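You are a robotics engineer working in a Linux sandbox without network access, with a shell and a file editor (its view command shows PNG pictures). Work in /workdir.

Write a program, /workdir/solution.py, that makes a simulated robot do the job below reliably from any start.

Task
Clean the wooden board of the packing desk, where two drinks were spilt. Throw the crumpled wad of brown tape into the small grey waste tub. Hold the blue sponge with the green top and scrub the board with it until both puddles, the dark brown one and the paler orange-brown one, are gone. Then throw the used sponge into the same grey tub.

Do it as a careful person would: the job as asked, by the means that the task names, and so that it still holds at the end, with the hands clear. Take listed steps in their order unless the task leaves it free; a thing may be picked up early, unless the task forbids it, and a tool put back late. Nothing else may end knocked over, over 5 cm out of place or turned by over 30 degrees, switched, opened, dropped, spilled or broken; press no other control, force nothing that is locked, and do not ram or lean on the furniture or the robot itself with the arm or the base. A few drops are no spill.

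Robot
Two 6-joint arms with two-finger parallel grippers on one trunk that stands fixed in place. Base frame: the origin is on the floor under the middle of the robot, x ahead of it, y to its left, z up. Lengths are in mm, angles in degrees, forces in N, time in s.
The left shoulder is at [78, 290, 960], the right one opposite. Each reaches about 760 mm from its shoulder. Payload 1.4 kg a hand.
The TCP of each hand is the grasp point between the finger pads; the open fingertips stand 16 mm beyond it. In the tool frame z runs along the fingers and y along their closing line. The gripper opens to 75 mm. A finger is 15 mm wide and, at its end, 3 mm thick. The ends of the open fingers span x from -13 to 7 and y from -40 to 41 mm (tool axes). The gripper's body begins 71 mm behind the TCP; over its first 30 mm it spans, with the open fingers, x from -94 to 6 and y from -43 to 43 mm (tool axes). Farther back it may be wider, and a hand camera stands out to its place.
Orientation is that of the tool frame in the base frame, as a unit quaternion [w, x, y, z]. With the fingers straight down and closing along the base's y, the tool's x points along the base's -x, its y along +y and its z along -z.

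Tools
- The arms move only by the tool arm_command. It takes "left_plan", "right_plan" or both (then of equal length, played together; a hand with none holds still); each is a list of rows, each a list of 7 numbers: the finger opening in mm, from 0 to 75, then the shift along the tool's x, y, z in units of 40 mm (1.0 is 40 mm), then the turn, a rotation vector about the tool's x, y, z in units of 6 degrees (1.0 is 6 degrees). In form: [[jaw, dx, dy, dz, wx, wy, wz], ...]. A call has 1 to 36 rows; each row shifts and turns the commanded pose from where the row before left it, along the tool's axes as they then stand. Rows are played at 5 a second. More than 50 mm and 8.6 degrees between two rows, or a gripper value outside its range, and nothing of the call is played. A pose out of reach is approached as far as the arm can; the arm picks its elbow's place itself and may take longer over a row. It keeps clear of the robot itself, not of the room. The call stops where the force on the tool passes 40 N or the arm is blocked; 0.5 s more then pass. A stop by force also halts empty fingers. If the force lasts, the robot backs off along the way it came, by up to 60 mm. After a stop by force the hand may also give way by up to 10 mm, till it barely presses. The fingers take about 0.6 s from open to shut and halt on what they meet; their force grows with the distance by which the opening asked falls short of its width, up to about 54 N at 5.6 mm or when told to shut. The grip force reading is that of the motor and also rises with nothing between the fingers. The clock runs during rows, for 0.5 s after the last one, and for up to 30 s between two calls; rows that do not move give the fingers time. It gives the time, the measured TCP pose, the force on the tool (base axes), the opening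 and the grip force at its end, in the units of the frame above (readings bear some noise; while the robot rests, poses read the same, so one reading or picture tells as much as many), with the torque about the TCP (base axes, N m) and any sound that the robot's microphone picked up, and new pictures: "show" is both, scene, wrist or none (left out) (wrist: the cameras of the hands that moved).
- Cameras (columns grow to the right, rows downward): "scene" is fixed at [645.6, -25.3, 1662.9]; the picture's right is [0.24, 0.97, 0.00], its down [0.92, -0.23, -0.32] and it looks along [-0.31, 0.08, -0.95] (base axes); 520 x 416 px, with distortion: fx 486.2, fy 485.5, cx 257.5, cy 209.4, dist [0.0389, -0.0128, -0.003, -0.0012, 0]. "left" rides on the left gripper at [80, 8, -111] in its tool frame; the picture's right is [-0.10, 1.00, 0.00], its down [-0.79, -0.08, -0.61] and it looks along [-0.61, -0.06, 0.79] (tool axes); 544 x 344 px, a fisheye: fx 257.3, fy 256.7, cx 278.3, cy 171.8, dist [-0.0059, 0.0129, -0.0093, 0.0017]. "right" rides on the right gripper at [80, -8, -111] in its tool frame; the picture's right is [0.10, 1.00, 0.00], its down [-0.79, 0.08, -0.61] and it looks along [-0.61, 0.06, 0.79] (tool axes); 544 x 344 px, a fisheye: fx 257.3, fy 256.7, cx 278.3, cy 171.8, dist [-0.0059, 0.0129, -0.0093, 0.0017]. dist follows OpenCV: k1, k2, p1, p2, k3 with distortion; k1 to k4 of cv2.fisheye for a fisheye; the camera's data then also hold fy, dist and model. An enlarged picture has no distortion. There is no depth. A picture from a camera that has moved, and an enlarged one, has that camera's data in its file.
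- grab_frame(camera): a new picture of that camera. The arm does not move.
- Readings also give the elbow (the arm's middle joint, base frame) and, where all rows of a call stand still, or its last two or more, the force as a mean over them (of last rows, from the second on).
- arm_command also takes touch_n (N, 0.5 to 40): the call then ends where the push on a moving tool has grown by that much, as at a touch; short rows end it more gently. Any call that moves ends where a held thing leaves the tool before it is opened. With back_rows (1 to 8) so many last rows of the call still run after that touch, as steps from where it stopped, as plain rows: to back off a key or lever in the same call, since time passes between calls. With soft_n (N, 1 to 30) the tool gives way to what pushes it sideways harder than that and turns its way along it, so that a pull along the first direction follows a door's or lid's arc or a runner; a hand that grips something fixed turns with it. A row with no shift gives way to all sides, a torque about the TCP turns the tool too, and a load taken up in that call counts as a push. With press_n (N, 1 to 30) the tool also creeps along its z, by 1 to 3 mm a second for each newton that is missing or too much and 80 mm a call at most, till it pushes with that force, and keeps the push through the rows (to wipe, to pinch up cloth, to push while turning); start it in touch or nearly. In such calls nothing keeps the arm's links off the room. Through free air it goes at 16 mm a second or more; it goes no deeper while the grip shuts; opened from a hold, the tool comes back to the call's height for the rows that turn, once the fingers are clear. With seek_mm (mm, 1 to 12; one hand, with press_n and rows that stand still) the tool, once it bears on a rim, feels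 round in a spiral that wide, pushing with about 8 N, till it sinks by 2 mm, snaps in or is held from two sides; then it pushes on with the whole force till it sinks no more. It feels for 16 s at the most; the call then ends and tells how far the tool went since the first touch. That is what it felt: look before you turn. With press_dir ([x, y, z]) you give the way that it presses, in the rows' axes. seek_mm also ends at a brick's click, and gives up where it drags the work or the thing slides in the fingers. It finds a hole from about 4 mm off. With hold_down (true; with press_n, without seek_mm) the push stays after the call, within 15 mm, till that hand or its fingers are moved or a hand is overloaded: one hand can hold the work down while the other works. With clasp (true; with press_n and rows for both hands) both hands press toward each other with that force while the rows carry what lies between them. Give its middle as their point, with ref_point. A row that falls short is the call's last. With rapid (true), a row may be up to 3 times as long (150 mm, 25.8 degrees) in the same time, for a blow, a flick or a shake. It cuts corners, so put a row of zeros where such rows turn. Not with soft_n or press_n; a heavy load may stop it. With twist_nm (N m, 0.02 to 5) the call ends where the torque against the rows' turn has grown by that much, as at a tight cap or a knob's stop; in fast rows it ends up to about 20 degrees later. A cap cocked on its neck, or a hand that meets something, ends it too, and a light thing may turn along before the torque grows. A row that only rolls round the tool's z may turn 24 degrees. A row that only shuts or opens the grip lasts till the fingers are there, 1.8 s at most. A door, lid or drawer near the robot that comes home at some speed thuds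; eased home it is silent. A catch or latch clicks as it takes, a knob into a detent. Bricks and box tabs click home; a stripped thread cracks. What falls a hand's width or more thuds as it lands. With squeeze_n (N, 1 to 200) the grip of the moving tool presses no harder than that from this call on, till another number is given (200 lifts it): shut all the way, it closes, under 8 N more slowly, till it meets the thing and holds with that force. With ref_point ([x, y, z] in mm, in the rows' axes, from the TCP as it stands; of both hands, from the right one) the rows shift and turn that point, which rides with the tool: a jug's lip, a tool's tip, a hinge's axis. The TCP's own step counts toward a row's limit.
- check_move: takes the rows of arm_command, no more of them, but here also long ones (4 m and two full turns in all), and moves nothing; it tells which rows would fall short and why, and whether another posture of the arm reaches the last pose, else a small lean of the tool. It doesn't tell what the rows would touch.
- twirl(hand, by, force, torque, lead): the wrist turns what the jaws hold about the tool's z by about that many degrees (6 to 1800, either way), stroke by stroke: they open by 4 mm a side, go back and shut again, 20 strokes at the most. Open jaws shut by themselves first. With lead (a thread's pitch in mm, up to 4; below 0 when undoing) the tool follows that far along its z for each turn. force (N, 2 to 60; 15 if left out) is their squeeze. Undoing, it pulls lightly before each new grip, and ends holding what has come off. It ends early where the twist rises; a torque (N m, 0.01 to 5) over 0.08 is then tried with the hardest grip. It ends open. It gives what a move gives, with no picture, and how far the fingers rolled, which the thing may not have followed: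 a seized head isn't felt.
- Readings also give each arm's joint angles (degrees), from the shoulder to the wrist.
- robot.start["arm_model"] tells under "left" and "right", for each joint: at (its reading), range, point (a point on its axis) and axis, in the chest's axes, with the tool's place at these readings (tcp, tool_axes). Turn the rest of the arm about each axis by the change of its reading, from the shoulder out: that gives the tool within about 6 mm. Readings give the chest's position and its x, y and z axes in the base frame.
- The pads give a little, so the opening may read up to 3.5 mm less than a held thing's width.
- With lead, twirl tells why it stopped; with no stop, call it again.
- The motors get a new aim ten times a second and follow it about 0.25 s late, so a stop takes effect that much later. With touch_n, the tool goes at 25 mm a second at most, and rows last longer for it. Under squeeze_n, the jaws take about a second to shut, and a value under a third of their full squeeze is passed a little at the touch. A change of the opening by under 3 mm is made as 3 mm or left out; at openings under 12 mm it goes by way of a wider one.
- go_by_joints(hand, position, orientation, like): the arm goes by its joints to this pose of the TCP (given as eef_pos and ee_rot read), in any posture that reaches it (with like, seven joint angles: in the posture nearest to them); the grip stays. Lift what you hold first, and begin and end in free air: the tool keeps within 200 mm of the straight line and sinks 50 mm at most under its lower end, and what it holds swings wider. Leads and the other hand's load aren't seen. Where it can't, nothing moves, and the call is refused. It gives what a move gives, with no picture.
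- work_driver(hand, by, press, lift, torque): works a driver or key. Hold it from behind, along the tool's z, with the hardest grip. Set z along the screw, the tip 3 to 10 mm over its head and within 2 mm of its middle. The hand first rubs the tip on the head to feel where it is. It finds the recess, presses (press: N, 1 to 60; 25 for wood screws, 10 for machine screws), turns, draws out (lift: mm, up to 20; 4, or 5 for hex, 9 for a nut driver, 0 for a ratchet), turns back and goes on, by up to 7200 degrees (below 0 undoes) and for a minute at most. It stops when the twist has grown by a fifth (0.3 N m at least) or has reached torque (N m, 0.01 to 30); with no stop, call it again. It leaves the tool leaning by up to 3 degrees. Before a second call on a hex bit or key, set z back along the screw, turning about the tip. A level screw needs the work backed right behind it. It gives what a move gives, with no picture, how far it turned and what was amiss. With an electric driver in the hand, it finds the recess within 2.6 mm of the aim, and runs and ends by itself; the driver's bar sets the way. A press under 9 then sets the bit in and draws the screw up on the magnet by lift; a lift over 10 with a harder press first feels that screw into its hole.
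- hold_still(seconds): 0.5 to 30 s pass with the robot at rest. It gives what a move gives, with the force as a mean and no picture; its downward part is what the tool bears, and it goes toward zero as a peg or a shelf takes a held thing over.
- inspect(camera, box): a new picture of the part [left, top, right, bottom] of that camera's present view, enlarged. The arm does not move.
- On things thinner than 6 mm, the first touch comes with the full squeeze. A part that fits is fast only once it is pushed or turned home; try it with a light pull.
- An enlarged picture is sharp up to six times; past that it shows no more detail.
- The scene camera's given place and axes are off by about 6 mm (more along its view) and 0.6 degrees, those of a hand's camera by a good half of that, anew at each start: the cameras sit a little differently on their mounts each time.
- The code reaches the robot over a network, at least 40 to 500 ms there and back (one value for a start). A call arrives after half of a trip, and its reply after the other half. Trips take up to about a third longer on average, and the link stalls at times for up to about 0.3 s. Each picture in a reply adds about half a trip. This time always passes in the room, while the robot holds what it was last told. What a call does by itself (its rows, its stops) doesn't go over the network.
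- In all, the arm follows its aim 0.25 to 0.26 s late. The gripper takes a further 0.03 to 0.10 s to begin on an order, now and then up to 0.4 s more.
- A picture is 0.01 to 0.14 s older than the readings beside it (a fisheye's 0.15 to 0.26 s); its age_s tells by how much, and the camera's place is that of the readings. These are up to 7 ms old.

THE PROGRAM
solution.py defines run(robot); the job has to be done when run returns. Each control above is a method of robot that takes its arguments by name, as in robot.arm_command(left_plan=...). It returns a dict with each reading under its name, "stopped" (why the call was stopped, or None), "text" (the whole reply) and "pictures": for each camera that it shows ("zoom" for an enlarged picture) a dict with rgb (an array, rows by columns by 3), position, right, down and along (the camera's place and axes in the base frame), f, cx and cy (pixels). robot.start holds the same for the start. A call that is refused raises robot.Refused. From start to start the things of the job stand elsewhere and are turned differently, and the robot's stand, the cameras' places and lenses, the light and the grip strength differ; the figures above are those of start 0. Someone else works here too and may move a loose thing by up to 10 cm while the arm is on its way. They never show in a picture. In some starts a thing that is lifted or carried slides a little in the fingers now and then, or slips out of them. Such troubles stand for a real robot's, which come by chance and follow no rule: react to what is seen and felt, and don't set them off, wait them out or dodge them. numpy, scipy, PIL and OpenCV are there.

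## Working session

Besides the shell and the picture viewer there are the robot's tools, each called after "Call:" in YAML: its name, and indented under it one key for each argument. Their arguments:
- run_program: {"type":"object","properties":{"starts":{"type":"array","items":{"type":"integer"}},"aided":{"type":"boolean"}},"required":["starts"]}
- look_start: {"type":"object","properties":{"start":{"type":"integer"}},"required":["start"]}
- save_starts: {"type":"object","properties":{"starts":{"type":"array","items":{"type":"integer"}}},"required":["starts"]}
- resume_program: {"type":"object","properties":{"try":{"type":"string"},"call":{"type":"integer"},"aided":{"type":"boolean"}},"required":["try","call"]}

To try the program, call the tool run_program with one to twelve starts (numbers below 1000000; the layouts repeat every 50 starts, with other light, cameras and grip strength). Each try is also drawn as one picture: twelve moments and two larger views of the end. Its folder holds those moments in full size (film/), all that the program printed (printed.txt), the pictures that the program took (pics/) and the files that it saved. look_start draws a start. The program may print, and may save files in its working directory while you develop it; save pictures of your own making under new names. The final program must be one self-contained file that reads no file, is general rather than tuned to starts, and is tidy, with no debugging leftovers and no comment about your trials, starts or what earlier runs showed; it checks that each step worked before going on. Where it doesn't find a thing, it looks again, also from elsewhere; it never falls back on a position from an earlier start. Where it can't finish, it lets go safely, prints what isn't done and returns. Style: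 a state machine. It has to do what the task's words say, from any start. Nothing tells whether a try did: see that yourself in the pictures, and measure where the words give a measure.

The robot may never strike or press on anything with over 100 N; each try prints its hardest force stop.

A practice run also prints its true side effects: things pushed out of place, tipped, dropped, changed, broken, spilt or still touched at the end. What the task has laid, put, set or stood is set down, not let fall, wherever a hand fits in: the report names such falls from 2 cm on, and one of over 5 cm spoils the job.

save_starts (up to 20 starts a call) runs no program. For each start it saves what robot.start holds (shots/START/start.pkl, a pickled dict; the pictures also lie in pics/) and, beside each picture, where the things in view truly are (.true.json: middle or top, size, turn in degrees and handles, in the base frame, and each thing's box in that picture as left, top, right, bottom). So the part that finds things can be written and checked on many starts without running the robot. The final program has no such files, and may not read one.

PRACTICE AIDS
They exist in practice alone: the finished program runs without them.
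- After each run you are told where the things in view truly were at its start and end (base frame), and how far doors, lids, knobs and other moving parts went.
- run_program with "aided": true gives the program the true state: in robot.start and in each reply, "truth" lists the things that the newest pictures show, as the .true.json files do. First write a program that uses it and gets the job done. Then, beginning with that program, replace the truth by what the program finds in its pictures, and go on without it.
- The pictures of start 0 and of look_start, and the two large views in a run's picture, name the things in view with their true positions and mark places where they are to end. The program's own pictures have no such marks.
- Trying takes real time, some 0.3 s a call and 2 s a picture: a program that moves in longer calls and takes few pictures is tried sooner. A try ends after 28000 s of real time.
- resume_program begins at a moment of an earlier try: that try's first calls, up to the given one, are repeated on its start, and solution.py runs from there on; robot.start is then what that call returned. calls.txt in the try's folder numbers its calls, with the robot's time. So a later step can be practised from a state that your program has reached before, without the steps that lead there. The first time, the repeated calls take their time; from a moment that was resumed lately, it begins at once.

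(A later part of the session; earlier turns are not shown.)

```bash
cd /workdir; cat src/3_arm.py src/4_plan.py
```

```text
# -------------------------------------------------------------------------------- arms

OPEN = 75.0
CAMERA_ON_TOOL = np.array([80.0, 0.0, -111.0])
WRIST_ON_TOOL = np.array([-44.0, 0.0, -190.0])
MAX_ROWS = 36
EMPTY_WIDTH = 6.0
NEAREST_X = (255.0, 200.0)      # for the TCP and the camera, to stay off the robot's stand


def gripper_points(opening):
    """Points on the outside of the tapered fingers, the body and the camera (tool frame)."""
    points = []
    for share in np.linspace(0, 1, 17):
        for x in np.linspace(7, -13 - 60 * share, 4):
            points += [(x, side * (opening / 2 + 3 + 21 * share), 16 - 80 * share) for side in (-1, 1)]
    points += [(x, y, -71) for x in (6, -44, -94) for y in (-52, 0, 52)]
    points += [CAMERA_ON_TOOL + (x, y, z) for x in (-13, 13) for y in (-22, 22) for z in (-13, 13)]
    return np.array(points, float)


def fingertips(opening):
    return np.array([(x, y, 16.0) for x in (-13, 7) for y in (-opening / 2, opening / 2)])


def finger_points(opening, side):
    """Corners of one finger (tool frame)."""
    corners = np.array([(7, 0, 16), (7, 3, 16), (-10, 0, 11), (7, 0, -64), (7, 24, -64), (-64, 0, -64)], float)
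    return (corners + [0, opening / 2, 0]) * [1, side, 1]


def tip_depth(pose, opening):
    """How far the lowest fingertip is below the grasp point."""
    return -float((fingertips(opening) @ pose.axes.T)[:, 2].min())


class Kinematics:
    """Tells which poses an arm reaches with its elbow bent and its joints off their ends."""
    JOINTS = [0, 1, 3, 4, 5, 6]

    def __init__(self, start, side):
        model = start["arm_model"][side]
        chest_axes, chest = np.array(start["chest axes"]).T, np.array(start["chest position"])
        self.rest = np.radians(model["at"])[self.JOINTS]
        self.limits = np.radians(np.array(model["range"])[self.JOINTS] + [4, -4])
        self.limits[2, 0], self.limits[3, 1] = np.radians([30, 75])     # elbow and wrist pitch
        self.pivots = np.array(model["point"])[self.JOINTS] @ chest_axes.T + chest
        self.spins = np.array(model["axis"])[self.JOINTS] @ chest_axes.T
        self.spins /= np.linalg.norm(self.spins, axis=1)[:, None]
        self.tcp = chest_axes @ np.array(model["tcp"]) + chest
        self.tool = chest_axes @ np.array(model["tool_axes"]).T
        self.base = self.pivots[0, :2]

    def forward(self, joints):
        """TCP, tool axes, joint axes and joint places for rows of joint angles (radians)."""
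        turn, shift = np.tile(np.eye(3), (len(joints), 1, 1)), np.zeros((len(joints), 3))
        spins, pivots = [], []
        for spin, pivot, change in zip(self.spins, self.pivots, (joints - self.rest).T):
            spins.append(turn @ spin)
            pivots.append(turn @ pivot + shift)
            turn = turn @ Rotation.from_rotvec(np.outer(change, spin)).as_matrix()
            shift = pivots[-1] - turn @ pivot
        return turn @ self.tcp + shift, turn @ self.tool, np.stack(spins, 1), np.stack(pivots, 1)

    def reaches(self, poses):
        """For each pose, whether the arm can take it."""
        positions = np.array([pose.position for pose in poses])
        angles = np.array([(-pose.tilt, pose.roll, pose.heading) for pose in poses])
        axes = Rotation.from_euler("yxz", angles, degrees=True).as_matrix() @ FINGERS_DOWN
        radial = np.arctan2(*(positions[:, :2] - self.base).T[::-1])
        joints = np.tile(np.radians([0.0, 55, 60, 55, 90, 0]), (len(poses), 1))
        joints[:, 0] = radial * np.sign(self.spins[0, 2])
        joints[:, 5] = (np.radians(angles[:, 2]) - radial) * np.sign(self.spins[5, 2])
        for _ in range(25):
            joints = np.clip(joints, *self.limits.T)
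            tcp, tool, spins, pivots = self.forward(joints)
            twist = Rotation.from_matrix(axes @ tool.transpose(0, 2, 1)).as_rotvec()
            error = np.hstack([positions - tcp, 200 * twist])
            slopes = np.concatenate([np.cross(spins, tcp[:, None] - pivots), 200 * spins], axis=2)
            step = np.linalg.solve(slopes @ slopes.transpose(0, 2, 1) + 200 * np.eye(6),
                                   slopes @ error[..., None])[..., 0]
            joints = joints + step / np.maximum(1, np.abs(step).max(axis=1, keepdims=True) / 0.4)
        ahead = np.column_stack([positions[:, 0], (positions + axes @ CAMERA_ON_TOOL)[:, 0]])
        return (np.linalg.norm(error, axis=1) < 1.0) & (ahead > NEAREST_X).all(axis=1)

    def cheapest(self, options):
        """Of (cost, poses, plan) options, the cheapest plan whose poses are all in reach."""
        options = sorted(options, key=lambda option: option[0])
        for first in range(0, len(options), 150):
            batch = options[first:first + 150]
            reached = iter(self.reaches([pose for _, poses, _ in batch for pose in poses]))
            for _, poses, plan in batch:
                if all([next(reached) for _ in poses]):
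                    return plan
        return None


class CameraMount:
    """Learns how far a hand camera sits off its given place, from the open fingers' edges."""
    FINGER_EDGE = np.array([(-35, 0, -25), (-10, 0, 9), (6.5, 0, 14.5), (7, 2, 14.5),
                            (7, 6.5, -10), (7, 18, -40)])

    def __init__(self):
        steps = np.meshgrid(np.arange(-8, 8.1, 0.5), np.arange(-8, 8.1, 1), np.arange(-6, 6.1, 2))
        self.shifts = np.column_stack([step.ravel() for step in steps])    # right, down, along
        self.votes = -0.001 * (self.shifts ** 2).sum(axis=1)

    @staticmethod
    def _axes(picture):
        return np.array([picture["right"], picture["down"], picture["along"]])

    def learn(self, picture, pose, opening):
        light = cv2.GaussianBlur(np.log(picture["rgb"].sum(axis=2).astype("f4") + 30), (0, 0), 0.8)
        edge = np.vstack([np.linspace(a, b, 8, endpoint=False)
                          for a, b in zip(self.FINGER_EDGE, self.FINGER_EDGE[1:])])
        for side in (-1, 1):
            points = pose.carry((edge + [0, opening / 2, 0]) * [1, side, 1])
            cells = np.dstack(project(picture, points - (self.shifts @ self._axes(picture))[:, None]))
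            outward = side * np.gradient(cells, axis=1)[..., ::-1] * [1, -1]
            outward *= 1.5 / np.linalg.norm(outward, axis=2, keepdims=True)
            outside, inside = (cv2.remap(light, (cells + way * outward).astype("f4"), None, cv2.INTER_LINEAR)
                               for way in (1, -1))
            self.votes += np.clip(outside - inside, -0.1, 0.5).mean(axis=1)

    def corrected(self, picture):
        shift = self.shifts[np.argmax(self.votes)] @ self._axes(picture)
        return dict(picture, position=np.asarray(picture["position"]) + shift)


class Setback(Exception):
    """A step did not work out; the job goes back to looking at the desk."""


class Arm:
    """One arm, moved to poses in the base frame.

    Rows of arm_command are steps from the commanded pose, which the soft arm trails and
    which cannot be read; `aim` keeps track of it.
    """

    def __init__(self, robot, side):
        self.robot, self.side = robot, side
        self.model = Kinematics(robot.start, side)
        self._read(robot.start)
        self.aim = self.pose
        self.opening = OPEN
        self.load = None              # points round what the hand holds, in the tool frame
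        self.offset = np.zeros(3)     # from the scene camera's places to this arm's readings
        self.wood_colour = Map(robot.start["pictures"][side]).wood_colour
        self.mount = CameraMount()
        self.mount.learn(robot.start["pictures"][side], self.pose, self.width)

    def _read(self, reply):
        w, x, y, z = reply[f"{self.side}_ee_rot"]
        self.pose = Pose.of(reply[f"{self.side}_eef_pos"], Rotation.from_quat([x, y, z, w]).as_matrix())
        self.width = reply[f"{self.side}_grip_width"]
        self.force = np.array(reply[f"{self.side}_force"])  # dbg
        self.reply = reply

    def radial(self, xy):
        return bearing(xy - self.model.base)

    def distance(self, xy):
        return float(np.linalg.norm(xy - self.model.base))

    def hand(self):
        """Points on the gripper and its load (tool frame)."""
        return np.vstack([gripper_points(self.width), *([] if self.load is None else [self.load])])

    def outline(self):
        """Points whose hull holds the load, the hand and the forearm, as the scene camera sees them."""
        joints = [self.pose.carry(WRIST_ON_TOOL), self.reply[f"{self.side}_elbow"]]
        cube = np.array(list(product((-50, 50), repeat=3)))
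        return np.vstack([self.pose.carry(self.hand()), *(cube + joint for joint in joints)]) - self.offset

    def _play(self, path, **options):
        """Play one row for each pose of the path."""
        for first in range(0, len(path), MAX_ROWS):
            rows = []
            for pose in path[first:first + MAX_ROWS]:
                axes = self.aim.axes
                turn = Rotation.from_matrix(axes.T @ pose.axes).as_rotvec(degrees=True)
                shift = axes.T @ (pose.position - self.aim.position)
                rows.append([float(value) for value in (self.opening, *shift / 40, *turn / 6)])
                self.aim = pose
            self._read(self.robot.arm_command(**{f"{self.side}_plan": rows}, **options))
            if self.reply["stopped"]:
                self.aim = self.pose
                raise Setback(f"the {self.side} arm stopped: {self.reply['stopped']}")
            if self.load is not None and self.width < EMPTY_WIDTH:
                raise Setback(f"the {self.side} hand is empty")

    def _path(self, poses, step):
        path, last = [], self.aim
        for pose in poses:
            rows = max(np.linalg.norm(pose.position - last.position) / step,
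                       np.abs(pose.angles - last.angles).sum() / 6, 1)
            rows = int(np.ceil(rows))
            path += [last.toward(pose, (row + 1) / rows) for row in range(rows)]
            last = pose
        return path

    def slide(self, *poses, step=20):
        self._play(self._path(poses, step))

    def move(self, *poses, step=30):
        """A move that ends in free air, where the arm rests near its aim even if rows fell short."""
        self.slide(*poses, step=step)
        lag = np.array([9, 9, 16])
        self.aim = Pose(self.pose.position + np.clip(self.aim.position - self.pose.position, -lag, lag),
                        *(self.pose.angles + np.clip(self.aim.angles - self.pose.angles, -2.5, 2.5)))

    def approach(self, pose, step=12):
        """Go to a pose nearby, making up for the lag that the last reading showed."""
        lag = self.pose.position - self.aim.position
        self.move(pose.shifted(-lag * [0.6, 0.6, 1]), step=step)

    def come_down_to(self, pose):
        """Meet a pose exactly along the closing line.

        The hand swerves as it starts to sink, so each correction is made by way of a higher place.
        """
        for _ in range(4):
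            aim = pose.shifted(self.aim.position - self.pose.position)
            self.move(aim.shifted(25 * UP), aim, step=10)
            self.robot.say("   cd", (pose.xy - self.pose.xy) @ unit(pose.heading + 90), self.pose.position - pose.position)  # dbg
            if abs((pose.xy - self.pose.xy) @ unit(pose.heading + 90)) < 1.5:
                return

    def sink_to(self, z, step=8):
        """Sink through free air to this height."""
        for _ in range(5):
            if self.pose.z - z < 1.0:
                return
            self.move(self.aim.at_height(z - max(0.0, self.pose.z - self.aim.z)), step=step)
        if self.pose.z - z > 4:
            raise Setback(f"something is under the {self.side} hand")

    def rise_to(self, z, step=15):
        if self.pose.z < z - 3:
            self.move(self.aim.at_height(z + 7), step=step)

    def touch_down(self, expected_z, give):
        """Sink until the hand or its load bears on the board and the arm has given way this much."""
        self.slide(self.aim.shifted(-max(12.0, self.pose.z - expected_z - 12) * UP), step=8)
        free_lag = min(self.pose.z - self.aim.z, 14.0)
        while (missing := give + free_lag - (self.pose.z - self.aim.z)) > 1:
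            if self.pose.z < expected_z - 30:
                raise Setback(f"the {self.side} hand does not feel the board")
            self.slide(self.aim.shifted(-(missing + 2) * UP), step=8)
            self.robot.say("   td", self.pose.position, self.pose.z - self.aim.z, free_lag, self.force)  # dbg

    def holds(self):
        """Whether the load is still there once the fingers have had time to shut."""
        if self.load is not None:
            self._read(self.robot.hold_still(seconds=1.5))
            if self.width < EMPTY_WIDTH:
                self.load = None
        return self.load is not None

    def set_jaws(self, opening, squeeze=200):
        self.opening, self.load = opening, None
        self._play([self.aim] * 2, squeeze_n=squeeze)

    def picture(self):
        self._play([self.aim], show="wrist")
        picture = self.reply["pictures"][self.side]
        if self.opening > 40 and self.width > 40:
            self.mount.learn(picture, self.pose, self.width)
        return dict(self.mount.corrected(picture), wood_colour=self.wood_colour)

    def look(self):
        picture = self.picture()
        parts = [finger_points(self.width, side) for side in (-1, 1)]
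        parts += [] if self.load is None else [self.load]
        return CloseUp(picture, [self.pose.carry(part) for part in parts])


# ---------------------------------------------------------------------------- planning

TRAVEL_Z = 865.0            # at this height the hand and its load pass over the tub
RELEASE_LIFT = 35.0         # by which the hand rises from what it has let go
TUB_WALL = 4.0
WAD_GRIP_HEIGHT = 3.0       # of the fingertips above the board
SPONGE_GRIP_HEIGHT = 12.0
SPONGE_GRIP_BACK = 6.0      # leaning fingers bear on the sponge ahead of the grasp point
SCRUB_TILT = 45.0           # the lean that lets the right arm reach the far side of the board
SCRUB_ROOM = 30.0           # that the sponge needs between a puddle and the tub
SCRUB_LAG = 12.0            # by which the sponge trails its aim as it slides


def shortfall(value, wanted):
    return max(0.0, wanted - value)


def with_tips_at(pose, opening, z):
    return pose.at_height(z + tip_depth(pose, opening))


def crowding(points, obstacles, wanted=12.0):
    """By how much these points come nearer to the obstacles than is wanted."""
    return sum(shortfall(box.distance(points).min(), wanted) for box in obstacles)


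def with_reserve(arm, pose, spare=10.0):
    """The pose, the one above it, and both a little farther out, to leave room to correct."""
    poses = [pose, pose.at_height(max(TRAVEL_Z, pose.z + RELEASE_LIFT))]
    return poses + [p.over(p.xy + spare * unit(arm.radial(p.xy))) for p in poses]


def width_across(wad, heading):
    along, across = unit(heading - wad.yaw)
    return float(np.hypot(wad.length * across, wad.width * along))


def plan_wad_grip(arm, wad, obstacles, shunned):
    """The best (cost, pose, opening) in which this arm takes the wad, or None.

    Headings near the shunned ones cost more.
    """
    options = []
    for turn, (room, aside) in product(range(-105, 106, 7), ((30, 0), (18, 0), (22, -6), (22, 6))):
        heading = arm.radial(wad.xy) + turn
        skew = abs(wrap(heading - wad.yaw, 180))
        opening = min(OPEN, width_across(wad, heading) + room)
        hand = gripper_points(opening)
        base_cost = (min(skew ** 2 / 30, 60 + (90 - skew) ** 2 / 10) + abs(turn) / 12 + (30 - room)
                     + 2 * abs(aside) + 20 * sum(abs(wrap(heading - other)) < 30 for other in shunned))
        for tilt, roll, back in product((15, 25, 35, 45), (0, -10, 10), (0, 10) if skew > 70 else (0,)):
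            xy = wad.xy + aside * unit(heading + 90) - back * unit(heading)
            pose = with_tips_at(Pose(at(xy, 0), heading, tilt, roll), opening, wad.foot + WAD_GRIP_HEIGHT)
            sight = np.linspace(at(wad.xy, wad.top), pose.carry(CAMERA_ON_TOOL) + 35 * UP, 12)
            cost = (base_cost + (tilt - 25) ** 2 / 25 + abs(roll) + back * (55 - tilt) / 12
                    + 5 * crowding(pose.carry(hand), obstacles) + 20 * crowding(sight, obstacles, 2))
            options.append((cost, with_reserve(arm, pose), (cost, pose, opening)))
    return arm.model.cheapest(options)


def plan_feel(arm, grip, view, obstacles):
    """A pose like the grip in which the shut fingers touch bare wood close by, or None."""
    room = view.room()
    options = []
    for distance, angle in product((45, 60, 80, 110), range(0, 360, 20)):
        pose = with_tips_at(grip.over(grip.xy + distance * unit(angle)), 0, BOARD_Z)
        cost = (distance / 5 + 2 * shortfall(view.sample(room, pose.carry(fingertips(0))).min(), 20)
                + 3 * crowding(pose.carry(gripper_points(0)), obstacles, 15))
        options.append((cost, with_reserve(arm, pose), pose))
    return arm.model.cheapest(options)


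def sponge_grip(sponge, heading, tilt, roll=0.0, back=SPONGE_GRIP_BACK):
    pose = Pose(at(sponge.xy - back * unit(heading), 0), heading, tilt, roll)
    return with_tips_at(pose, OPEN, sponge.foot + SPONGE_GRIP_HEIGHT)


def sponge_grips(arm, sponge, obstacles, tilts, rolls=(0,)):
    """(cost, pose) for ways to take the sponge across its width."""
    for half_turn, tilt, roll, back in product((0, 180), tilts, rolls, (0, 10, -10)):
        turn = wrap(sponge.yaw + half_turn - arm.radial(sponge.xy))
        pose = sponge_grip(sponge, arm.radial(sponge.xy) + turn, tilt, roll, SPONGE_GRIP_BACK + back)
        yield (abs(tilt - 25) / 3 + 2 * abs(roll) + abs(back) + abs(turn) / 12
               + 3 * crowding(pose.carry(gripper_points(OPEN)), obstacles)), pose


def plan_handover(giver, taker, view, sponge, tub):
    """Poses in which the giver takes the sponge and sets it down to suit the taker, or None."""
    room = view.room(ignored=sponge)
    options = []
    for xy in view.xy[::8, ::8][room[::8, ::8] > 45]:
        if taker.distance(xy) < 620 and giver.distance(xy) < 520:
            for turn in (0, -15, -30):
                spot = replace(sponge, xy=xy, yaw=taker.radial(xy) + turn)
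                grip = sponge_grip(spot, spot.yaw, SCRUB_TILT)
                cost = (3 * shortfall(view.sample(room, spot.surface()).min(), 35) + abs(turn) / 5
                        + np.linalg.norm(xy - sponge.xy) / 20
                        + 3 * crowding(grip.carry(gripper_points(OPEN)), [tub], 20))
                options.append((cost, with_reserve(taker, grip, 30), spot))
    spot = taker.model.cheapest(options)
    if not spot:
        return None
    options = []
    for cost, grip in sponge_grips(giver, sponge, [tub], (4, 12, 18, 25, 32, 40, 48), (0, -6, 6, -12, 12)):
        back = (sponge.xy - grip.xy) @ unit(grip.heading)
        for heading in (spot.yaw, spot.yaw - 180):
            put = sponge_grip(spot, heading, grip.tilt, grip.roll, back)
            extra = (abs(heading - grip.heading) / 20 + abs(heading - giver.radial(spot.xy)) / 8
                     + 3 * crowding(put.carry(gripper_points(OPEN)), [tub]))
            options.append((cost + extra, with_reserve(giver, grip) + [put, put.shifted(40 * UP)], (grip, put)))
    return giver.model.cheapest(options)


def plan_drop(arm, tub, tilt):
    """The pose from which the arm's load falls most freely into the tub, or None."""
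    mouth = replace(tub, length=tub.length - 2 * TUB_WALL, width=tub.width - 2 * TUB_WALL)
    hand = np.vstack([arm.load, fingertips(OPEN)])
    radial = arm.radial(tub.xy)
    options = []
    for turn, more_tilt, roll in product(range(-100, 101, 5), range(0, 41, 8), range(0, 49, 12)):
        if tilt + more_tilt > 62:
            continue
        pose = Pose(np.zeros(3), radial + turn, tilt + more_tilt, -np.sign(turn) * roll)
        height = tub.top + 12 - pose.carry(hand)[:, 2].min()
        points = pose.carry(arm.load)[:, :2]
        for short in (0, 7, 14):
            xy = tub.xy - short * unit(radial) - points.mean(axis=0)
            margin = -mouth.outline_distance(points + xy).max()
            cost = -min(margin, 20) + roll ** 2 / 200 + more_tilt / 8 + short / 4 + abs(turn) / 40
            drop = replace(pose, position=at(xy, height))
            options += [(cost + (20 - spare) / 2, with_reserve(arm, drop, spare), drop) for spare in (20, 10, 0)]
    return arm.model.cheapest(options)


def clear_place(view, tub, stain):
    """The nearest free place at which the tub leaves room to scrub these points, or None."""
    free = view.room(ignored=tub) > 0
    for distance, angle in product(range(10, 121, 5), range(0, 360, 10)):
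        place = replace(tub, xy=tub.xy + distance * unit(angle))
        if (place.outline_distance(stain).min() > SCRUB_ROOM + 18
                and free[view.footprint(place.surface()[:, :2], 2)].all()):
            return place
    return None


def plan_tub_grip(arm, tub, shift, obstacles):
    """The pose in which the fingers pinch a wall of the tub to slide it by this shift, or None."""
    options = []
    for wall, way, tilt in product((0, 90, 180, 270), (-90, 90), (15, 25, 35, 45)):
        xy = tub.xy + ((tub.width if wall % 180 else tub.length) - TUB_WALL) / 2 * unit(tub.yaw + wall)
        turn = wrap(tub.yaw + wall + way - arm.radial(xy))
        grip = with_tips_at(Pose(at(xy, 0), arm.radial(xy) + turn, tilt), 0, tub.top - 20)
        cost = abs(turn) / 10 + tilt / 5 + crowding(grip.carry(gripper_points(OPEN)), obstacles)
        options.append((cost, with_reserve(arm, grip) + with_reserve(arm, grip.shifted(shift)), grip))
    return arm.model.cheapest(options)


def plan_push(arm, sponge, tub):
    """Poses between which the shut fingers push the tipped sponge over onto its blue face, or None."""
    hand = gripper_points(0)
    options = []
    for turn, tilt in product(range(-60, 61, 15), (10, 25, 40)):
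        pose = with_tips_at(Pose(sponge.middle, arm.radial(sponge.xy) + turn, tilt), 0, sponge.top - 11)
        start, end = (pose.over(sponge.xy + way * sponge.axes[1]) for way in (-60, 30))
        cost = abs(turn) / 15 + crowding(start.carry(hand), [sponge, tub], 20) + crowding(end.carry(hand), [tub])
        options.append((cost, with_reserve(arm, start) + with_reserve(arm, end), (start, end)))
    return arm.model.cheapest(options)


def scrubbing_give(arm, xy):
    """How far the arm, which is softer farther out, gives way when it bears down with about 5 N."""
    return float(np.clip(15 * (arm.distance(xy) / 570) ** 2, 8, 18))


def scrubbing_aim(pose):
    """The aim that holds the hand in this pose once the arm has given way against the board."""
    return replace(pose, tilt=pose.tilt - 5).shifted(-at(17 * unit(pose.heading), 26))


def scrub_loop(stain, heading, margin):
    """Places for the sponge's middle on a loop that takes it over all of a stain and a margin."""
    axes = np.array([unit(heading), unit(heading + 90)])
    local = stain @ axes.T
    low, high = local.min(axis=0), local.max(axis=0)
    half = np.maximum((high - low - [SPONGE.length, SPONGE.width]) / 2 + [30, 24], 18) + SCRUB_LAG + margin
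    circle = np.array([unit(angle) for angle in range(0, 360, 30)])
    return ((low + high) / 2 + half * np.sign(circle) * np.abs(circle) ** 0.7) @ axes


def plan_scrub(arm, stain, grip, tub, headings, margin):
    """A loop of poses that scrubs the stain with the sponge as taken by this grip, or None.

    Each pose is drawn toward the stain's middle as far as reach and the tub demand.
    """
    hand = arm.hand()
    shares = np.linspace(1, -0.5, 10)
    options = []
    for heading in headings:
        pose = replace(grip.over((0, 0)), heading=heading)
        turn = heading - arm.radial(stain.mean(axis=0))
        lead = pose.carry(arm.load)[:, :2].mean(axis=0)
        places = scrub_loop(stain, heading, margin) - lead
        middle = places.mean(axis=0)
        poses = [pose.over(middle + share * (xy - middle)) for xy in places for share in shares]
        fine = arm.model.reaches([scrubbing_aim(p) for p in poses])
        fine = (fine & [not crowding(p.carry(hand), [tub], 2) for p in poses]).reshape(len(places), -1)
        loop = [poses[k * len(shares) + row.argmax()] for k, row in enumerate(fine) if row.any()]
        if len(loop) > 3:
            covers = [replace(SPONGE, xy=p.xy + lead, yaw=p.heading).outline_distance(stain) < -14 for p in loop]
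            dwell = np.mean(covers, axis=0)
            options.append((5 * np.mean(dwell < 0.1) - np.percentile(dwell, 2) + abs(turn) / 100, loop))
    return min(options, key=lambda option: option[0])[1] if options else None
```

```bash
cd /workdir; sed -n 1,300p src/5_job.py
```

```text
# ----------------------------------------------------------------------------- the job

PARKED = {"left": Pose(np.array([300.0, 390.0, 1030.0]), 20, 18),
          "right": Pose(np.array([270.0, -440.0, 1000.0]), -30, 12)}
# The left hand passes here so that it stays high until it is clear of the cartons.
LEFT_GATE = Pose(np.array([300.0, 160.0, 1020.0]), -25, 18)
LOOKOUTS = [("right", (380, 20)), ("right", (470, -130)), ("left", (340, 130)), ("left", (470, 90))]
SQUEEZE = 15
CARRY_HEIGHT = 30.0
SCRUB_ROUNDS = 4            # of three loops each
BOARD_CHECKS = 6
ATTEMPTS = {"survey": 30, "search": 7, "take_wad": 9, "bin_wad": 8, "take_sponge": 14, "pass_sponge": 8,
            "lay_sponge_flat": 4, "scrub": 24, "check_board": 9, "bin_sponge": 8, "free_hand": 10,
            "clear_tub": 3, "return_tub": 3, "recover": 20, "retreat": 5}


class Job:
    """The states are the methods named in ATTEMPTS; each returns the next, or None at the end."""

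    def __init__(self, robot):
        self.robot = robot
        self.left, self.right = Arm(robot, "left"), Arm(robot, "right")
        self.arm = self.right           # the arm at work
        self.state = self.last_state = "survey"
        self.attempts = dict.fromkeys(ATTEMPTS, 0)
        self.alarms = dict.fromkeys(ATTEMPTS, 0)
        self.view = Map(robot.start["pictures"]["scene"])
        self.wood_colour = self.view.wood_colour
        self.tub = self.sponge = self.tipped_sponge = self.wad = None
        self.tub_home = None            # where the tub stood before it was slid aside
        self.puddles = []               # each as the points that it covered at first
        self.unscrubbed = None          # a close view of each puddle
        self.stains = None              # what is still to be scrubbed, once scrubbing has begun
        self.wad_grips = []             # (arm, pose) of each try to take the wad
        self.grip = self.green_top = None
        self.opening = OPEN             # with which the hand came down round its load
        self.wad_binned = self.scrubbed = self.board_clean = self.sponge_binned = False

    def run(self):
        self.take_in(self.view)
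        while self.state and self.attempts[self.state] < ATTEMPTS[self.state]:
            self.note("STATE", self.state)
            self.attempts[self.state] += 1
            try:
                self.state = getattr(self, self.state)()
            except (Setback, self.robot.Refused) as setback:
                print(f"{self.state}: {setback}")
                self.note("SETBACK", setback)
                if self.state in ("recover", "retreat"):
                    self.state = "retreat"
                else:
                    self.state, self.last_state = "recover", self.state
        self.finish()

    # ---- looking

    def scene(self):
        picture = self.robot.grab_frame(camera="scene")["pictures"]["scene"]
        return Map(dict(picture, wood_colour=self.wood_colour))

    def scene_close(self, area):
        picture = self.robot.start["pictures"]["scene"]
        u, v = project(picture, [(x, y, BOARD_Z) for x in area[:2] for y in area[2:]])
        rows, columns = picture["rgb"].shape[:2]
        box = [int(np.clip(u.min(), 0, columns - 40)), int(np.clip(v.min(), 0, rows - 40)),
               int(np.clip(u.max() + 1, 40, columns)), int(np.clip(v.max() + 1, 40, rows))]
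        picture = self.robot.inspect(camera="scene", box=box)["pictures"]["zoom"]
        return Map(dict(picture, wood_colour=self.wood_colour), area, 1.0)

    def take_in(self, view):
        """Add what a view shows to what is known."""
        self.tub = self.tub or view.find_tub()
        self.sponge = self.sponge or view.find_sponge()
        self.tipped_sponge = None if self.sponge else self.tipped_sponge or view.find_tipped_sponge()
        if not self.tub:
            return
        tub = view.silhouette(self.tub.surface())
        patches = [patch for patch in view.brown_patches()
                   if self.right.distance(patch.xy) < 730 and not view.sample(tub, patch.xy)]
        self.wad = self.wad or view.wad_among(patches)
        for patch in patches:
            if patch.area > 1700 and self.stains is None:
                self.add_puddle(patch.points, view.rough)

    def add_puddle(self, points, rough):
        """Exact views of one puddle add up, since a part of it may have been hidden or have spread."""
        for k, puddle in enumerate(self.puddles):
            if np.linalg.norm(points.mean(axis=0) - puddle.mean(axis=0)) < 80:
                if not rough:
                    self.puddles[k] = np.unique(np.vstack([puddle, points]).round(), axis=0)
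                return
        if not rough or len(self.puddles) < 2:
            self.puddles.append(points)

    def look_in_tub(self):
        if self.tub and (self.attempts["bin_wad"] or self.attempts["take_sponge"]):
            view = self.scene_close(around(self.tub.xy, 120))
            self.wad_binned |= not self.wad and view.shows_in_tub(self.tub, view.tape, 150)
            self.sponge_binned = view.shows_in_tub(self.tub, view.green | view.blue, 1800)
            self.note("in tub", self.wad_binned, self.sponge_binned)

    def obstacles(self):
        return [box for box in (self.tub, self.sponge, self.tipped_sponge) if box]

    def missing(self):
        found = {"the tub": self.tub, "the wad": self.wad or self.wad_binned, "a puddle": len(self.puddles) >= 2,
                 "the sponge": self.sponge or self.tipped_sponge or self.sponge_binned}
        return [name for name, thing in found.items() if not thing]

    def stand_aside(self, xy):
        """Hold the load over other parts of the board in turn, to give a view of this place."""
        arm = self.arm
        places = [puddle.mean(axis=0) for puddle in self.puddles] + [self.grip.xy, self.tub.xy]
        for place in sorted(places, key=lambda place: -np.linalg.norm(place - xy)):
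            pose = Pose(at(place, TRAVEL_Z), arm.radial(place), self.grip.tilt)
            if arm.model.reaches([pose])[0]:
                self.travel(arm, pose, step=20)
                yield

    def tub_seems_moved(self):
        """Alarms that keep coming in one state are the arm's own doing, and are no longer heeded."""
        moved = self.alarms[self.state] < 3 and self.scene().tub_has_moved(self.tub, self.view, self.arm.outline())
        self.alarms[self.state] += moved
        return moved

    def tub_stayed(self):
        """With a load in the hand, check that the tub is where it was; if it is not, find it anew."""
        if not self.tub_seems_moved():
            return True
        self.note("TUB MOVED")
        for _ in self.stand_aside(self.tub.xy):
            view = self.scene()
            tub = view.find_tub()
            if tub:
                self.view, self.tub = view, tub
                return False
        raise Setback("the tub is out of sight")

    def close_look(self):
        """The hand camera's view on the way to a grip, which was planned round the tub."""
        if self.tub_seems_moved():
            raise Setback("the tub is not where it was")
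        return self.arm.look()

    def locate_sponge(self):
        """Renew the arm's offset from where the scene camera sees the held sponge; gives the change."""
        arm = self.arm
        whole, layer = (arm.pose.carry(points) - arm.offset for points in (arm.load, self.green_top))
        view = self.scene_close(around(self.view.meets(whole.mean(axis=0) - self.view.camera, BOARD_Z), 110))
        change = -at(view.held_sponge_shift(whole, layer), 0)
        self.note("load located", change[:2], arm.offset)
        arm.offset = arm.offset + change
        return change

    # ---- moving

    def park(self, arm):
        home = PARKED[arm.side]
        if np.linalg.norm(arm.pose.position - home.position) > 25:
            arm.rise_to(TRAVEL_Z)
            arm.move(*([LEFT_GATE, home] if arm is self.left else [home]), step=45)

    def travel(self, arm, pose, step=35):
        """Go to above this pose, high enough to pass over the tub."""
        height = max(TRAVEL_Z + arm.offset[2], pose.z)
        arm.rise_to(height)
        gate = [LEFT_GATE] if arm is self.left and arm.pose.z > 1000 else []
        arm.move(*gate, pose.at_height(height), step=step)

    def carry(self, pose):
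        """Take the load to above this pose, low over the board unless the tub is in the way."""
        arm = self.arm
        above = pose.shifted(CARRY_HEIGHT * UP)
        start = arm.aim.at_height(above.z)
        swept = np.vstack([start.toward(above, share).carry(arm.hand()) for share in np.linspace(0, 1, 30)])
        if crowding(swept, [self.tub.shifted(arm.offset)], 15):
            self.travel(arm, pose, step=20)
        else:
            arm.rise_to(above.z)
        arm.move(above, step=18)

    def go_to_view(self, arm, grip, opening):
        """Go to where the hand camera sees the place of this grip."""
        self.arm = arm
        self.opening = arm.opening = opening
        back = 0.6 * (TRAVEL_Z - grip.z) * np.tan(np.radians(grip.tilt))
        above = grip.shifted(arm.offset).at_height(TRAVEL_Z)
        views = [above.over(above.xy - share * back * unit(grip.heading)) for share in (1, 0.5, 0)]
        self.travel(arm, views[np.argmax(arm.model.reaches(views))])

    def shut_on(self, name):
        arm = self.arm
        arm.set_jaws(0, SQUEEZE)
        self.note("gripped")
        if arm.width < EMPTY_WIDTH:
            raise Setback(f"the fingers missed {name}")
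        self.grip = arm.pose

    def let_go(self, opening):
        """Open the hand and lift it slowly clear; True if the fingers then shut on nothing."""
        arm = self.arm
        arm.set_jaws(opening)
        arm.rise_to(arm.pose.z + RELEASE_LIFT, step=5)
        arm.set_jaws(0, SQUEEZE)
        self.note("let go")
        return arm.width < EMPTY_WIDTH

    def set_down(self):
        """Put the load on the board.  The hand swerves as it starts to rise, so it opens just after."""
        for _ in range(3):
            self.arm.touch_down(self.grip.z + 10, 7)
            self.note("put")
            self.arm.rise_to(self.arm.pose.z + 4, step=5)
            if self.let_go(self.opening):
                return
        raise Setback("the load clings to a finger")

    def throw(self):
        """Let the load fall into the tub; False if the tub has moved meanwhile."""
        arm = self.arm
        drop = plan_drop(arm, self.tub.shifted(arm.offset), self.grip.tilt)
        if not drop:
            raise Setback("the tub is out of reach")
        self.note("drop", drop)
        self.travel(arm, drop, step=20)
        for _ in range(3):
            arm.approach(drop)
            if not self.tub_stayed():
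                return False
            if self.green_top is not None:
                drop = drop.shifted(self.locate_sponge())
            if np.linalg.norm(drop.xy - arm.pose.xy) < 5:
                break
        self.note("release", drop)
        for _ in range(3):
            if self.let_go(OPEN):
                return True
            arm.approach(drop.shifted(15 * UP))
        raise Setback("the load clings to a finger")

    # ---- states

    def survey(self):
        """With the hands out of the way, see where everything is and what is done."""
        self.park(self.left)
        self.park(self.right)
        view = self.scene()
        stayed = self.tub and not view.tub_has_moved(self.tub, self.view)
        self.tub = view.find_tub() or (self.tub if stayed else None)
        self.view, self.sponge, self.tipped_sponge, self.wad = view, None, None, None
        self.take_in(view)
        self.look_in_tub()
        self.note("survey", self.tub, self.sponge, self.wad, [p.mean(axis=0) for p in self.puddles])
        return "search" if self.missing() else self.next_step()

    def search(self):
        """Look again for what is missing: in enlarged pictures, then with the hand cameras."""
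        for xy in product((370, 530, 690), (-200, 20, 240)):
            if self.missing():
                self.take_in(self.scene_close(around(xy, 170)))
        for side, xy in LOOKOUTS:
            if self.missing():
                arm = self.arm = getattr(self, side)
                arm.move(Pose(at(xy, 1000), arm.radial(np.array(xy)), 22))
                self.take_in(Map(arm.picture()))
                self.park(arm)
        self.look_in_tub()
        self.note("search", self.tub, self.sponge, self.wad, [p.mean(axis=0) for p in self.puddles])
        if self.missing():
            print("not in sight:", ", ".join(self.missing()))
        return self.next_step()

    def next_step(self):
        """The first step that is still to do and can be done with what is in sight."""
        if self.tub and self.wad and not self.wad_binned:
            return "take_wad"
        if self.tub and self.tipped_sponge and not self.sponge_binned:
            return "lay_sponge_flat"
        if self.tub and self.sponge and self.puddles and not self.sponge_binned:
            may_begin = not self.missing() or self.attempts["search"] > 1
            return (self.tub_errand() or "take_sponge") if may_begin else "survey"
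        return "survey" if self.missing() else None

    def needing_room(self):
        """The points of the puddles, and of stains that have outlasted several scrubs."""
        return np.vstack(self.puddles + (self.stains if self.attempts["check_board"] > 2 else []))

    def tub_errand(self):
        """The state that slides the tub, if someone has put it by a puddle or it has to go back."""
        if self.scrubbed:
            state, due = "return_tub", self.tub_home and np.linalg.norm(self.tub.xy - self.tub_home.xy) > 30
        else:
            state, due = "clear_tub", self.tub.outline_distance(self.needing_room()).min() < SCRUB_ROOM
        return state if due and self.attempts[state] < ATTEMPTS[state] else None

    def sight_wad(self, reach):
        """Renew the arm's offset from where its camera sees the wad."""
        arm = self.arm
```

```bash
cd /workdir; sed -n 300,600p src/5_job.py; cat src/9_debug.py; cat dev/build.sh dev/u.py dev/ed.py
```

```text
        arm = self.arm
        wad = self.close_look().find_wad(self.wad.shifted(arm.offset), reach)
        self.note("wad seen", wad)
        if not wad or abs(wrap(wad.yaw - self.wad.yaw, 180)) > 25:
            raise Setback("the wad is not where it was")
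        arm.offset = wad.middle - self.wad.middle

    def feel_board(self, grip):
        """Touch the board beside this grip with shut fingers, to learn at what height it reads."""
        arm = self.arm
        feel = plan_feel(arm, grip, self.view, self.obstacles() + [self.wad])
        if not feel:
            raise Setback("there is no room beside the wad")
        arm.opening = 0
        self.travel(arm, feel.shifted(arm.offset))
        arm.move(feel.shifted(arm.offset + 30 * UP), step=15)
        arm.touch_down(feel.z + arm.offset[2], 6)
        self.note("felt", arm.pose.z - feel.z)
        if abs(arm.pose.z - feel.z) > 25:
            raise Setback("the fingers do not find the board beside the wad")
        arm.offset = at(arm.offset, arm.pose.z - feel.z)
        arm.rise_to(TRAVEL_Z)
        arm.opening = self.opening

    def choose_wad_grip(self):
        """The arm, pose and opening for the wad; ways already tried at this place are shunned."""
        plans = []
        for arm in (self.right, self.left):
            shunned = [grip.heading for other, grip in self.wad_grips
                       if other is arm and np.linalg.norm(grip.xy - self.wad.xy) < 25]
            plan = plan_wad_grip(arm, self.wad, self.obstacles(), shunned)
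            if plan:
                plans.append((plan[0] + 8 * (arm is self.left), arm, *plan[1:]))
        if not plans:
            raise Setback("the wad is out of reach")
        _, arm, grip, opening = min(plans, key=lambda plan: plan[0])
        self.wad_grips.append((arm, grip))
        return arm, grip, opening

    def take_wad(self):
        arm, grip, opening = self.choose_wad_grip()
        self.note("wad plan", grip, opening)
        self.go_to_view(arm, grip, opening)
        self.sight_wad(45)
        self.feel_board(grip)
        self.travel(arm, grip.shifted(arm.offset))
        for height in (62, 35):
            arm.approach(grip.shifted(arm.offset + height * UP))
            self.sight_wad(25)
        grip, wad = grip.shifted(arm.offset), self.wad.shifted(arm.offset)
        arm.come_down_to(grip.shifted(25 * UP))
        arm.sink_to(grip.z)
        self.note("down", grip)
        arm.set_jaws(width_across(wad, grip.heading) + 9)
        arm.slide(arm.aim.shifted(-11 * UP), step=6)    # the fingertips must get under the wad's bulge
        self.note("pressed")
        arm.look()  # dbg
        self.shut_on("the wad")
        if arm.width < 0.75 * WAD.width and self.attempts["take_wad"] < 4:
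            raise Setback("the fingers have only the edge of the wad")
        forward = unit(grip.heading)
        crosswise = arm.width > (WAD.length + WAD.width) / 2
        held = replace(wad, xy=arm.pose.xy + forward * ((wad.xy - arm.pose.xy) @ forward),
                       yaw=grip.heading + 90 * crosswise)
        arm.load = arm.pose.in_tool(held.surface())
        self.green_top = None
        return "bin_wad"

    def bin_wad(self):
        return "survey" if self.throw() else "bin_wad"

    def slide_tub(self, place):
        """Pinch a wall of the tub and slide it to this place."""
        arm = self.arm = self.right
        shift = at(place.xy - self.tub.xy, 0)
        grip = plan_tub_grip(arm, self.tub.shifted(arm.offset), shift, [self.sponge.shifted(arm.offset)])
        if not grip:
            raise Setback("the tub is out of reach")
        self.note("tub plan", grip, shift)
        self.opening = arm.opening = OPEN
        self.travel(arm, grip)
        arm.approach(grip.shifted(35 * UP))
        arm.sink_to(grip.z)
        self.note("down")
        arm.look()  # dbg
        arm.set_jaws(0, SQUEEZE)
        self.note("pinched")
        arm.slide(arm.aim.shifted(shift), step=6)
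        self.note("slid")
        arm.look()  # dbg
        self.let_go(OPEN)

    def clear_tub(self):
        place = clear_place(self.view, self.tub, self.needing_room())
        if not place:
            raise Setback("there is no room to slide the tub to")
        self.tub_home = self.tub_home or self.tub
        self.slide_tub(place)
        return "survey"

    def return_tub(self):
        self.slide_tub(self.tub_home)
        return "survey"

    def sight_sponge(self, expected, grip, back, reach):
        """Look at the sponge; gives it and the grip on it, as they will read once the hand is down.

        The hand leans some degrees from its reading, so the sponge is seen to lean and seems
        to drift as the hand comes down.
        """
        view = self.close_look()
        fit = view.find_sponge(expected, reach)
        self.note("sponge seen", view.fits)
        if not fit:
            raise Setback("the sponge is not where it was")
        drift = (self.arm.pose.z - fit.box.top) * fit.upright[:2]
        sponge = replace(fit.box, xy=fit.box.xy + drift)
        heading = grip.heading + wrap(sponge.yaw - grip.heading, 180)
        roll = -np.degrees(fit.upright[:2] @ unit(heading + 90))
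        return sponge, sponge_grip(sponge, heading, grip.tilt, grip.roll + roll, back)

    def grip_sponge(self, arm, planned):
        back = (self.sponge.xy - planned.xy) @ unit(planned.heading)
        self.go_to_view(arm, planned, OPEN)
        sponge, grip = self.sight_sponge(self.sponge.shifted(arm.offset), planned, back, 45)
        arm.move(grip.at_height(arm.aim.z), grip.shifted(32 * UP), step=15)
        sponge, grip = self.sight_sponge(sponge, planned, back, 20)
        arm.come_down_to(grip.shifted(29 * UP))
        board = grip.z - SPONGE_GRIP_HEIGHT
        arm.touch_down(board, 6)
        self.note("felt", arm.pose.z - board, grip)
        if arm.pose.z - board > 16:
            raise Setback("a finger has come down on the sponge")
        sponge = sponge.shifted((arm.pose.z - board) * UP)
        height = arm.pose.z + SPONGE_GRIP_HEIGHT
        arm.rise_to(height + 11, step=6)        # the arm sinks to a height more exactly than it rises
        arm.sink_to(height)
        self.note("down")
        arm.look()  # dbg
        arm.offset = sponge.middle - self.sponge.middle
        self.shut_on("the sponge")
        arm.load = arm.pose.in_tool(sponge.surface())
        self.green_top = arm.pose.in_tool(green_layer_of(sponge).surface())

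    def take_sponge(self):
        arm = self.right
        options = sponge_grips(arm, self.sponge, [self.tub], [SCRUB_TILT])
        grip = arm.model.cheapest([(cost, with_reserve(arm, pose), pose) for cost, pose in options if cost < 40])
        if not grip:
            return "pass_sponge"
        if self.stains is None:
            self.unscrubbed = [self.scene_close(around(puddle.mean(axis=0), 110)) for puddle in self.puddles]
        self.grip_sponge(arm, grip)
        if self.stains is None:
            self.stains = sorted(self.puddles, key=lambda puddle: arm.distance(puddle.mean(axis=0)))
        return "bin_sponge" if self.scrubbed else "scrub" if self.stains else "check_board"

    def pass_sponge(self):
        """Lay the sponge where, and turn it so that, the right hand can take it for scrubbing."""
        for arm in (self.left, self.right):
            plan = plan_handover(arm, self.right, self.view, self.sponge, self.tub)
            if plan:
                grip, put = plan
                self.note("stage", grip, put)
                self.grip_sponge(arm, grip)
                self.carry(replace(put.shifted(arm.offset), roll=self.grip.roll))
                self.set_down()
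                return "survey"
        raise Setback("the sponge is out of reach")

    def lay_sponge_flat(self):
        for arm in (self.right, self.left):
            push = plan_push(arm, self.tipped_sponge.shifted(arm.offset), self.tub.shifted(arm.offset))
            if push:
                start, end = push
                self.note("push", start, end)
                self.arm, arm.opening = arm, 0
                self.travel(arm, start)
                arm.sink_to(start.z)
                self.note("down")
                arm.slide(arm.aim.shifted(end.position - start.position), step=8)
                self.note("pushed")
                return "survey"
        raise Setback("the sponge is out of reach")

    def free_hand(self):
        """Put what the hand holds back where it was taken."""
        if self.arm.holds():
            self.carry(self.grip)
            self.set_down()
        return "survey"

    def scrub(self):
        if self.tub_errand():
            return "free_hand"
        arm, stain = self.right, self.stains[0]
        headings = arm.radial(stain.mean(axis=0)) + np.array([0, -15, 15, -30, 30, -50, 50])
        margin = min(7 * self.attempts["check_board"], 14)      # what was missed gets a wider loop
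        for _ in range(3):
            loop = plan_scrub(arm, stain + arm.offset[:2], self.grip, self.tub.shifted(arm.offset), headings, margin)
            if not loop:
                raise Setback("a stain is out of reach")
            middle = loop[0].over(np.mean([pose.xy for pose in loop], axis=0))
            headings = [middle.heading]
            self.carry(scrubbing_aim(middle).at_height(middle.z))
            if not self.tub_stayed():
                return "scrub"
            if np.linalg.norm(self.locate_sponge()) < 5:
                break
        arm.touch_down(middle.z, scrubbing_give(arm, middle.xy))
        self.note("down", stain.mean(axis=0), middle, len(loop), np.ptp([p.xy for p in loop], axis=0))
        arm.look()  # dbg
        depth = arm.aim.z
        for count in range(SCRUB_ROUNDS):
            poses = [middle.toward(pose, size) for size in (1, 0.6, 1) for pose in loop[::(-1) ** count]]
            arm.slide(*(scrubbing_aim(pose).at_height(depth) for pose in poses + [middle]), step=22)
            self.note("rubbed", arm.pose.z - depth)
        arm.rise_to(arm.pose.z + CARRY_HEIGHT)
        self.stains.pop(0)
        return "scrub" if self.stains else "check_board"

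    def look_for_residue(self, puddle, before):
        for _ in self.stand_aside(puddle.mean(axis=0)):
            residue = self.scene_close(before.area).residue(puddle, before, self.tub)
            if residue is not None:
                self.note("residue", puddle.mean(axis=0), len(residue), residue.mean(axis=0) if len(residue) else "")
                return residue
        return None

    def check_board(self):
        """Look closely at where the puddles were; whatever is left is scrubbed again."""
        residues = [self.look_for_residue(*pair) for pair in zip(self.puddles, self.unscrubbed)]
        self.stains = [residue for residue in residues if residue is not None and len(residue)]
        clean = not self.stains and all(residue is not None for residue in residues)
        self.board_clean = clean and len(self.puddles) >= 2
        self.scrubbed = clean or self.attempts["check_board"] >= BOARD_CHECKS
        return "bin_sponge" if self.scrubbed else "scrub" if self.stains else "free_hand"

    def bin_sponge(self):
        if self.tub_errand():
            return "free_hand"
        return "survey" if self.throw() else "bin_sponge"

    def recover(self):
        """After a setback: go on with the load if it is still held, or else start from a fresh look."""
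        arm = self.arm
        if not arm.holds():
            self.let_go(self.opening)
            return "survey"
        if self.last_state == "pass_sponge":
            self.set_down()
            return "survey"
        arm.rise_to(TRAVEL_Z + arm.offset[2])
        return self.last_state

    def retreat(self):
        """The hand cannot rise straight, so it draws up toward the shoulder and turns to face outward."""
        pose = self.arm.pose
        radial = self.arm.radial(pose.xy)
        self.arm.move(Pose(pose.position + at(-40 * unit(radial), 40), (pose.heading + radial) / 2, pose.tilt),
                      step=8)
        return "recover"

    def finish(self):
        """Leave the hands empty and clear, and tell what is not done."""
        for step in (self.free_hand, lambda: self.park(self.left), lambda: self.park(self.right)):
            try:
                step()
            except (Setback, self.robot.Refused) as setback:
                print(f"finish: {setback}")
        for puddle, b in zip(self.puddles, self.unscrubbed or []): r = self.scene_close(b.area).residue(puddle, b, self.tub); self.note("end", 9999 if r is None else len(r))  # dbg
        steps = {"the wad is not in the tub": self.wad_binned, "the board is not clean": self.board_clean,
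                 "the sponge is not in the tub": self.sponge_binned}
        undone = [text for text, done in steps.items() if not done]
        print("Not done: " + "; ".join(undone) if undone else "Done.")


def run(robot):
    Job(robot).run()


# ---- development wrapper
np.set_printoptions(precision=1, suppress=True, linewidth=250)
class Spy:
    def __init__(s, r):
        s.r = r; s.start = r.start; s.Refused = r.Refused; s.truth = {}; s.t = 0; s.p = 0; s.n = 0; s.side = 'right'; s.see(r.start); s.out = open('log.txt', 'w')
    def say(s, *a): print(*map(_fmt, a), file=s.out, flush=True)
    def see(s, rep):
        for t in rep.get('truth') or []: s.truth[t['name']] = t
        s.t = rep.get('time_s', s.t)
    def __getattr__(s, name):
        f = getattr(s.r, name)
        def g(**kw):
            rep = f(**kw); s.see(rep); s.n += 1; s.p += len(rep.get('pictures') or {})
            if name == 'arm_command':
                s.side = 'left' if 'left_plan' in kw else 'right'
                if rep['stopped']: print('  !!', s.n, rep['stopped'][:200], file=s.out)
                for l in rep['text'].split('\n'):
                    if 'reach' in l or 'sound' in l or 'heard' in l or 'thud' in l or 'microphone' in l: print('  !!', s.n, l[:200], file=s.out)
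            return rep
        return g
def _fmt(a):
    if isinstance(a, Box): return f'Box({a.xy} yaw {wrap(a.yaw,180):.0f} foot {a.foot:.1f})'
    if isinstance(a, Pose): return f'Pose({a.position} {a.angles})'
    if isinstance(a, list): return '<'+' '.join(map(_fmt,a))+'>'
    if isinstance(a, Fit): return f'{_fmt(a.box)} m{a.misfit:.2f} l{a.lean:.1f}'
    if isinstance(a, (float, np.floating)): return f'{a:.2f}'
    return str(a)
def _note(self, *args):
    s = self.robot; arm = getattr(self, s.side); o = ''
    if s.truth and args[0] != 'STATE':
        for n in ('tape wad', 'sponge', 'desk waste tub'):
            t = s.truth.get(n)
            if t and (np.linalg.norm(np.array(t['centre'][:2]) - arm.pose.xy) < 60 or args[0] == 'end'): o += f" T:{n.split()[-1]}{np.array(t['centre'])}"
    print(f'#{s.n} t{s.t:.0f} p{s.p}', *map(_fmt, args), '' if args[0] == 'STATE' else f'|{s.side[0]} {arm.pose.position} {arm.pose.angles} w{arm.width} F{arm.force}' + o, file=s.out, flush=True)
Job.note = _note
def run(robot):
    s = Spy(robot); resumed = robot.start['time_s'] > 1
    if resumed:
        s.start = dict(robot.start, pictures={c: robot.grab_frame(camera=c)['pictures'][c] for c in ('scene', 'left', 'right')})
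    job = Job(s); job.attempts['bin_wad'] = int(resumed); job.run()
cd /workdir/src
if [ "$1" = final ]; then
  cat 1_head.py 2_vision.py 3_arm.py 4_plan.py 5_job.py | grep -v -e '# dbg$' -e '^ *self\.note(' > ../solution.py
else
  cat 1_head.py 2_vision.py 3_arm.py 4_plan.py 5_job.py 9_debug.py > ../solution.py
fi
python3 -m py_compile ../solution.py
import sys,time,json,glob,os
from PIL import Image
exec(''.join(open('/workdir/src/'+f).read() for f in ['1_head.py','2_vision.py','3_arm.py','4_plan.py','5_job.py']))
np.set_printoptions(precision=2,suppress=True,linewidth=200)
def pic(f):
    f=f[:-4] if f.endswith('.png') else f
    p=json.load(open(f+'.json'));p={k:(np.array(v) if isinstance(v,list) else v) for k,v in p.items()}
    p['rgb']=np.array(Image.open(f+'.png').convert('RGB'));return p
def tcp_of(p,side):
    s=1 if side=='left' else -1
    C=np.array([[-0.1*s,1,0],[-0.79,-0.08*s,-0.61],[-0.61,-0.06*s,0.79]]).T
    R=np.array([p['right'],p['down'],p['along']]).T@np.linalg.inv(C)
    return p['position']-R@[80,8*s,-111]
def show(ims,n,out='/workdir/view/a.png'):
    H=max(i.shape[0] for i in ims);W=max(i.shape[1] for i in ims);o=[]
    for i in ims:
        if i.ndim==2: i=np.dstack([i]*3)
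        c=np.zeros((H+2,W+2,3),'u1');c[:i.shape[0],:i.shape[1]]=i.clip(0,255);o.append(c)
    while len(o)%n:o.append(o[0]*0)
    Image.fromarray(np.vstack([np.hstack(o[k:k+n]) for k in range(0,len(o),n)])).save(out)
def outline(im,m,c):
    cv2.drawContours(im,cv2.findContours(m.astype('u1'),cv2.RETR_LIST,cv2.CHAIN_APPROX_NONE)[0],-1,c,1)
def u8(v): return v.rgb.clip(0,255).astype('u1').copy()
def pose_of(p,side):
    s=1 if side=='left' else -1
    C=np.array([[-0.1*s,1,0],[-0.79,-0.08*s,-0.61],[-0.61,-0.06*s,0.79]]).T
    R=np.array([p['right'],p['down'],p['along']]).T@np.linalg.inv(C)
    U,_,V=np.linalg.svd(R);R=U@V
    return Pose.of(p['position']-R@[80.3,8.3*s,-110.4],R)
def closeup(f,width):
    p=pic(f);ps=pose_of(p,'left' if 'left' in f else 'right')
    v=CloseUp(p,[ps.carry(finger_points(width,s)) for s in(-1,1)]);v.pose=ps;return v
def draw(v,*boxes):
    im=(255*(v.rgb.clip(0,255)/255)**.7).astype('u1').copy()
    if hasattr(v,'hidden'): outline(im,v.hidden,(0,255,255))
    for box in boxes:
      if box:
        for r in v.cells_of(box.surface()): cv2.circle(im,(int(round(r[1])),int(round(r[0]))),1,(255,0,0),-1)
    return im
def fs(fits): return ' '.join(f'[{x.box.xy} y{wrap(x.box.yaw,180):.1f} f{x.box.foot:.1f} m{x.misfit:.2f} l{x.lean:.1f}]' for x in fits if x)
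def sub(p, old, new):
    s = open(p).read(); assert s.count(old) == 1, (p, old, s.count(old)); open(p, 'w').write(s.replace(old, new))
H='/workdir/src/1_head.py'; V='/workdir/src/2_vision.py'; A='/workdir/src/3_arm.py'; P='/workdir/src/4_plan.py'; J='/workdir/src/5_job.py'
```

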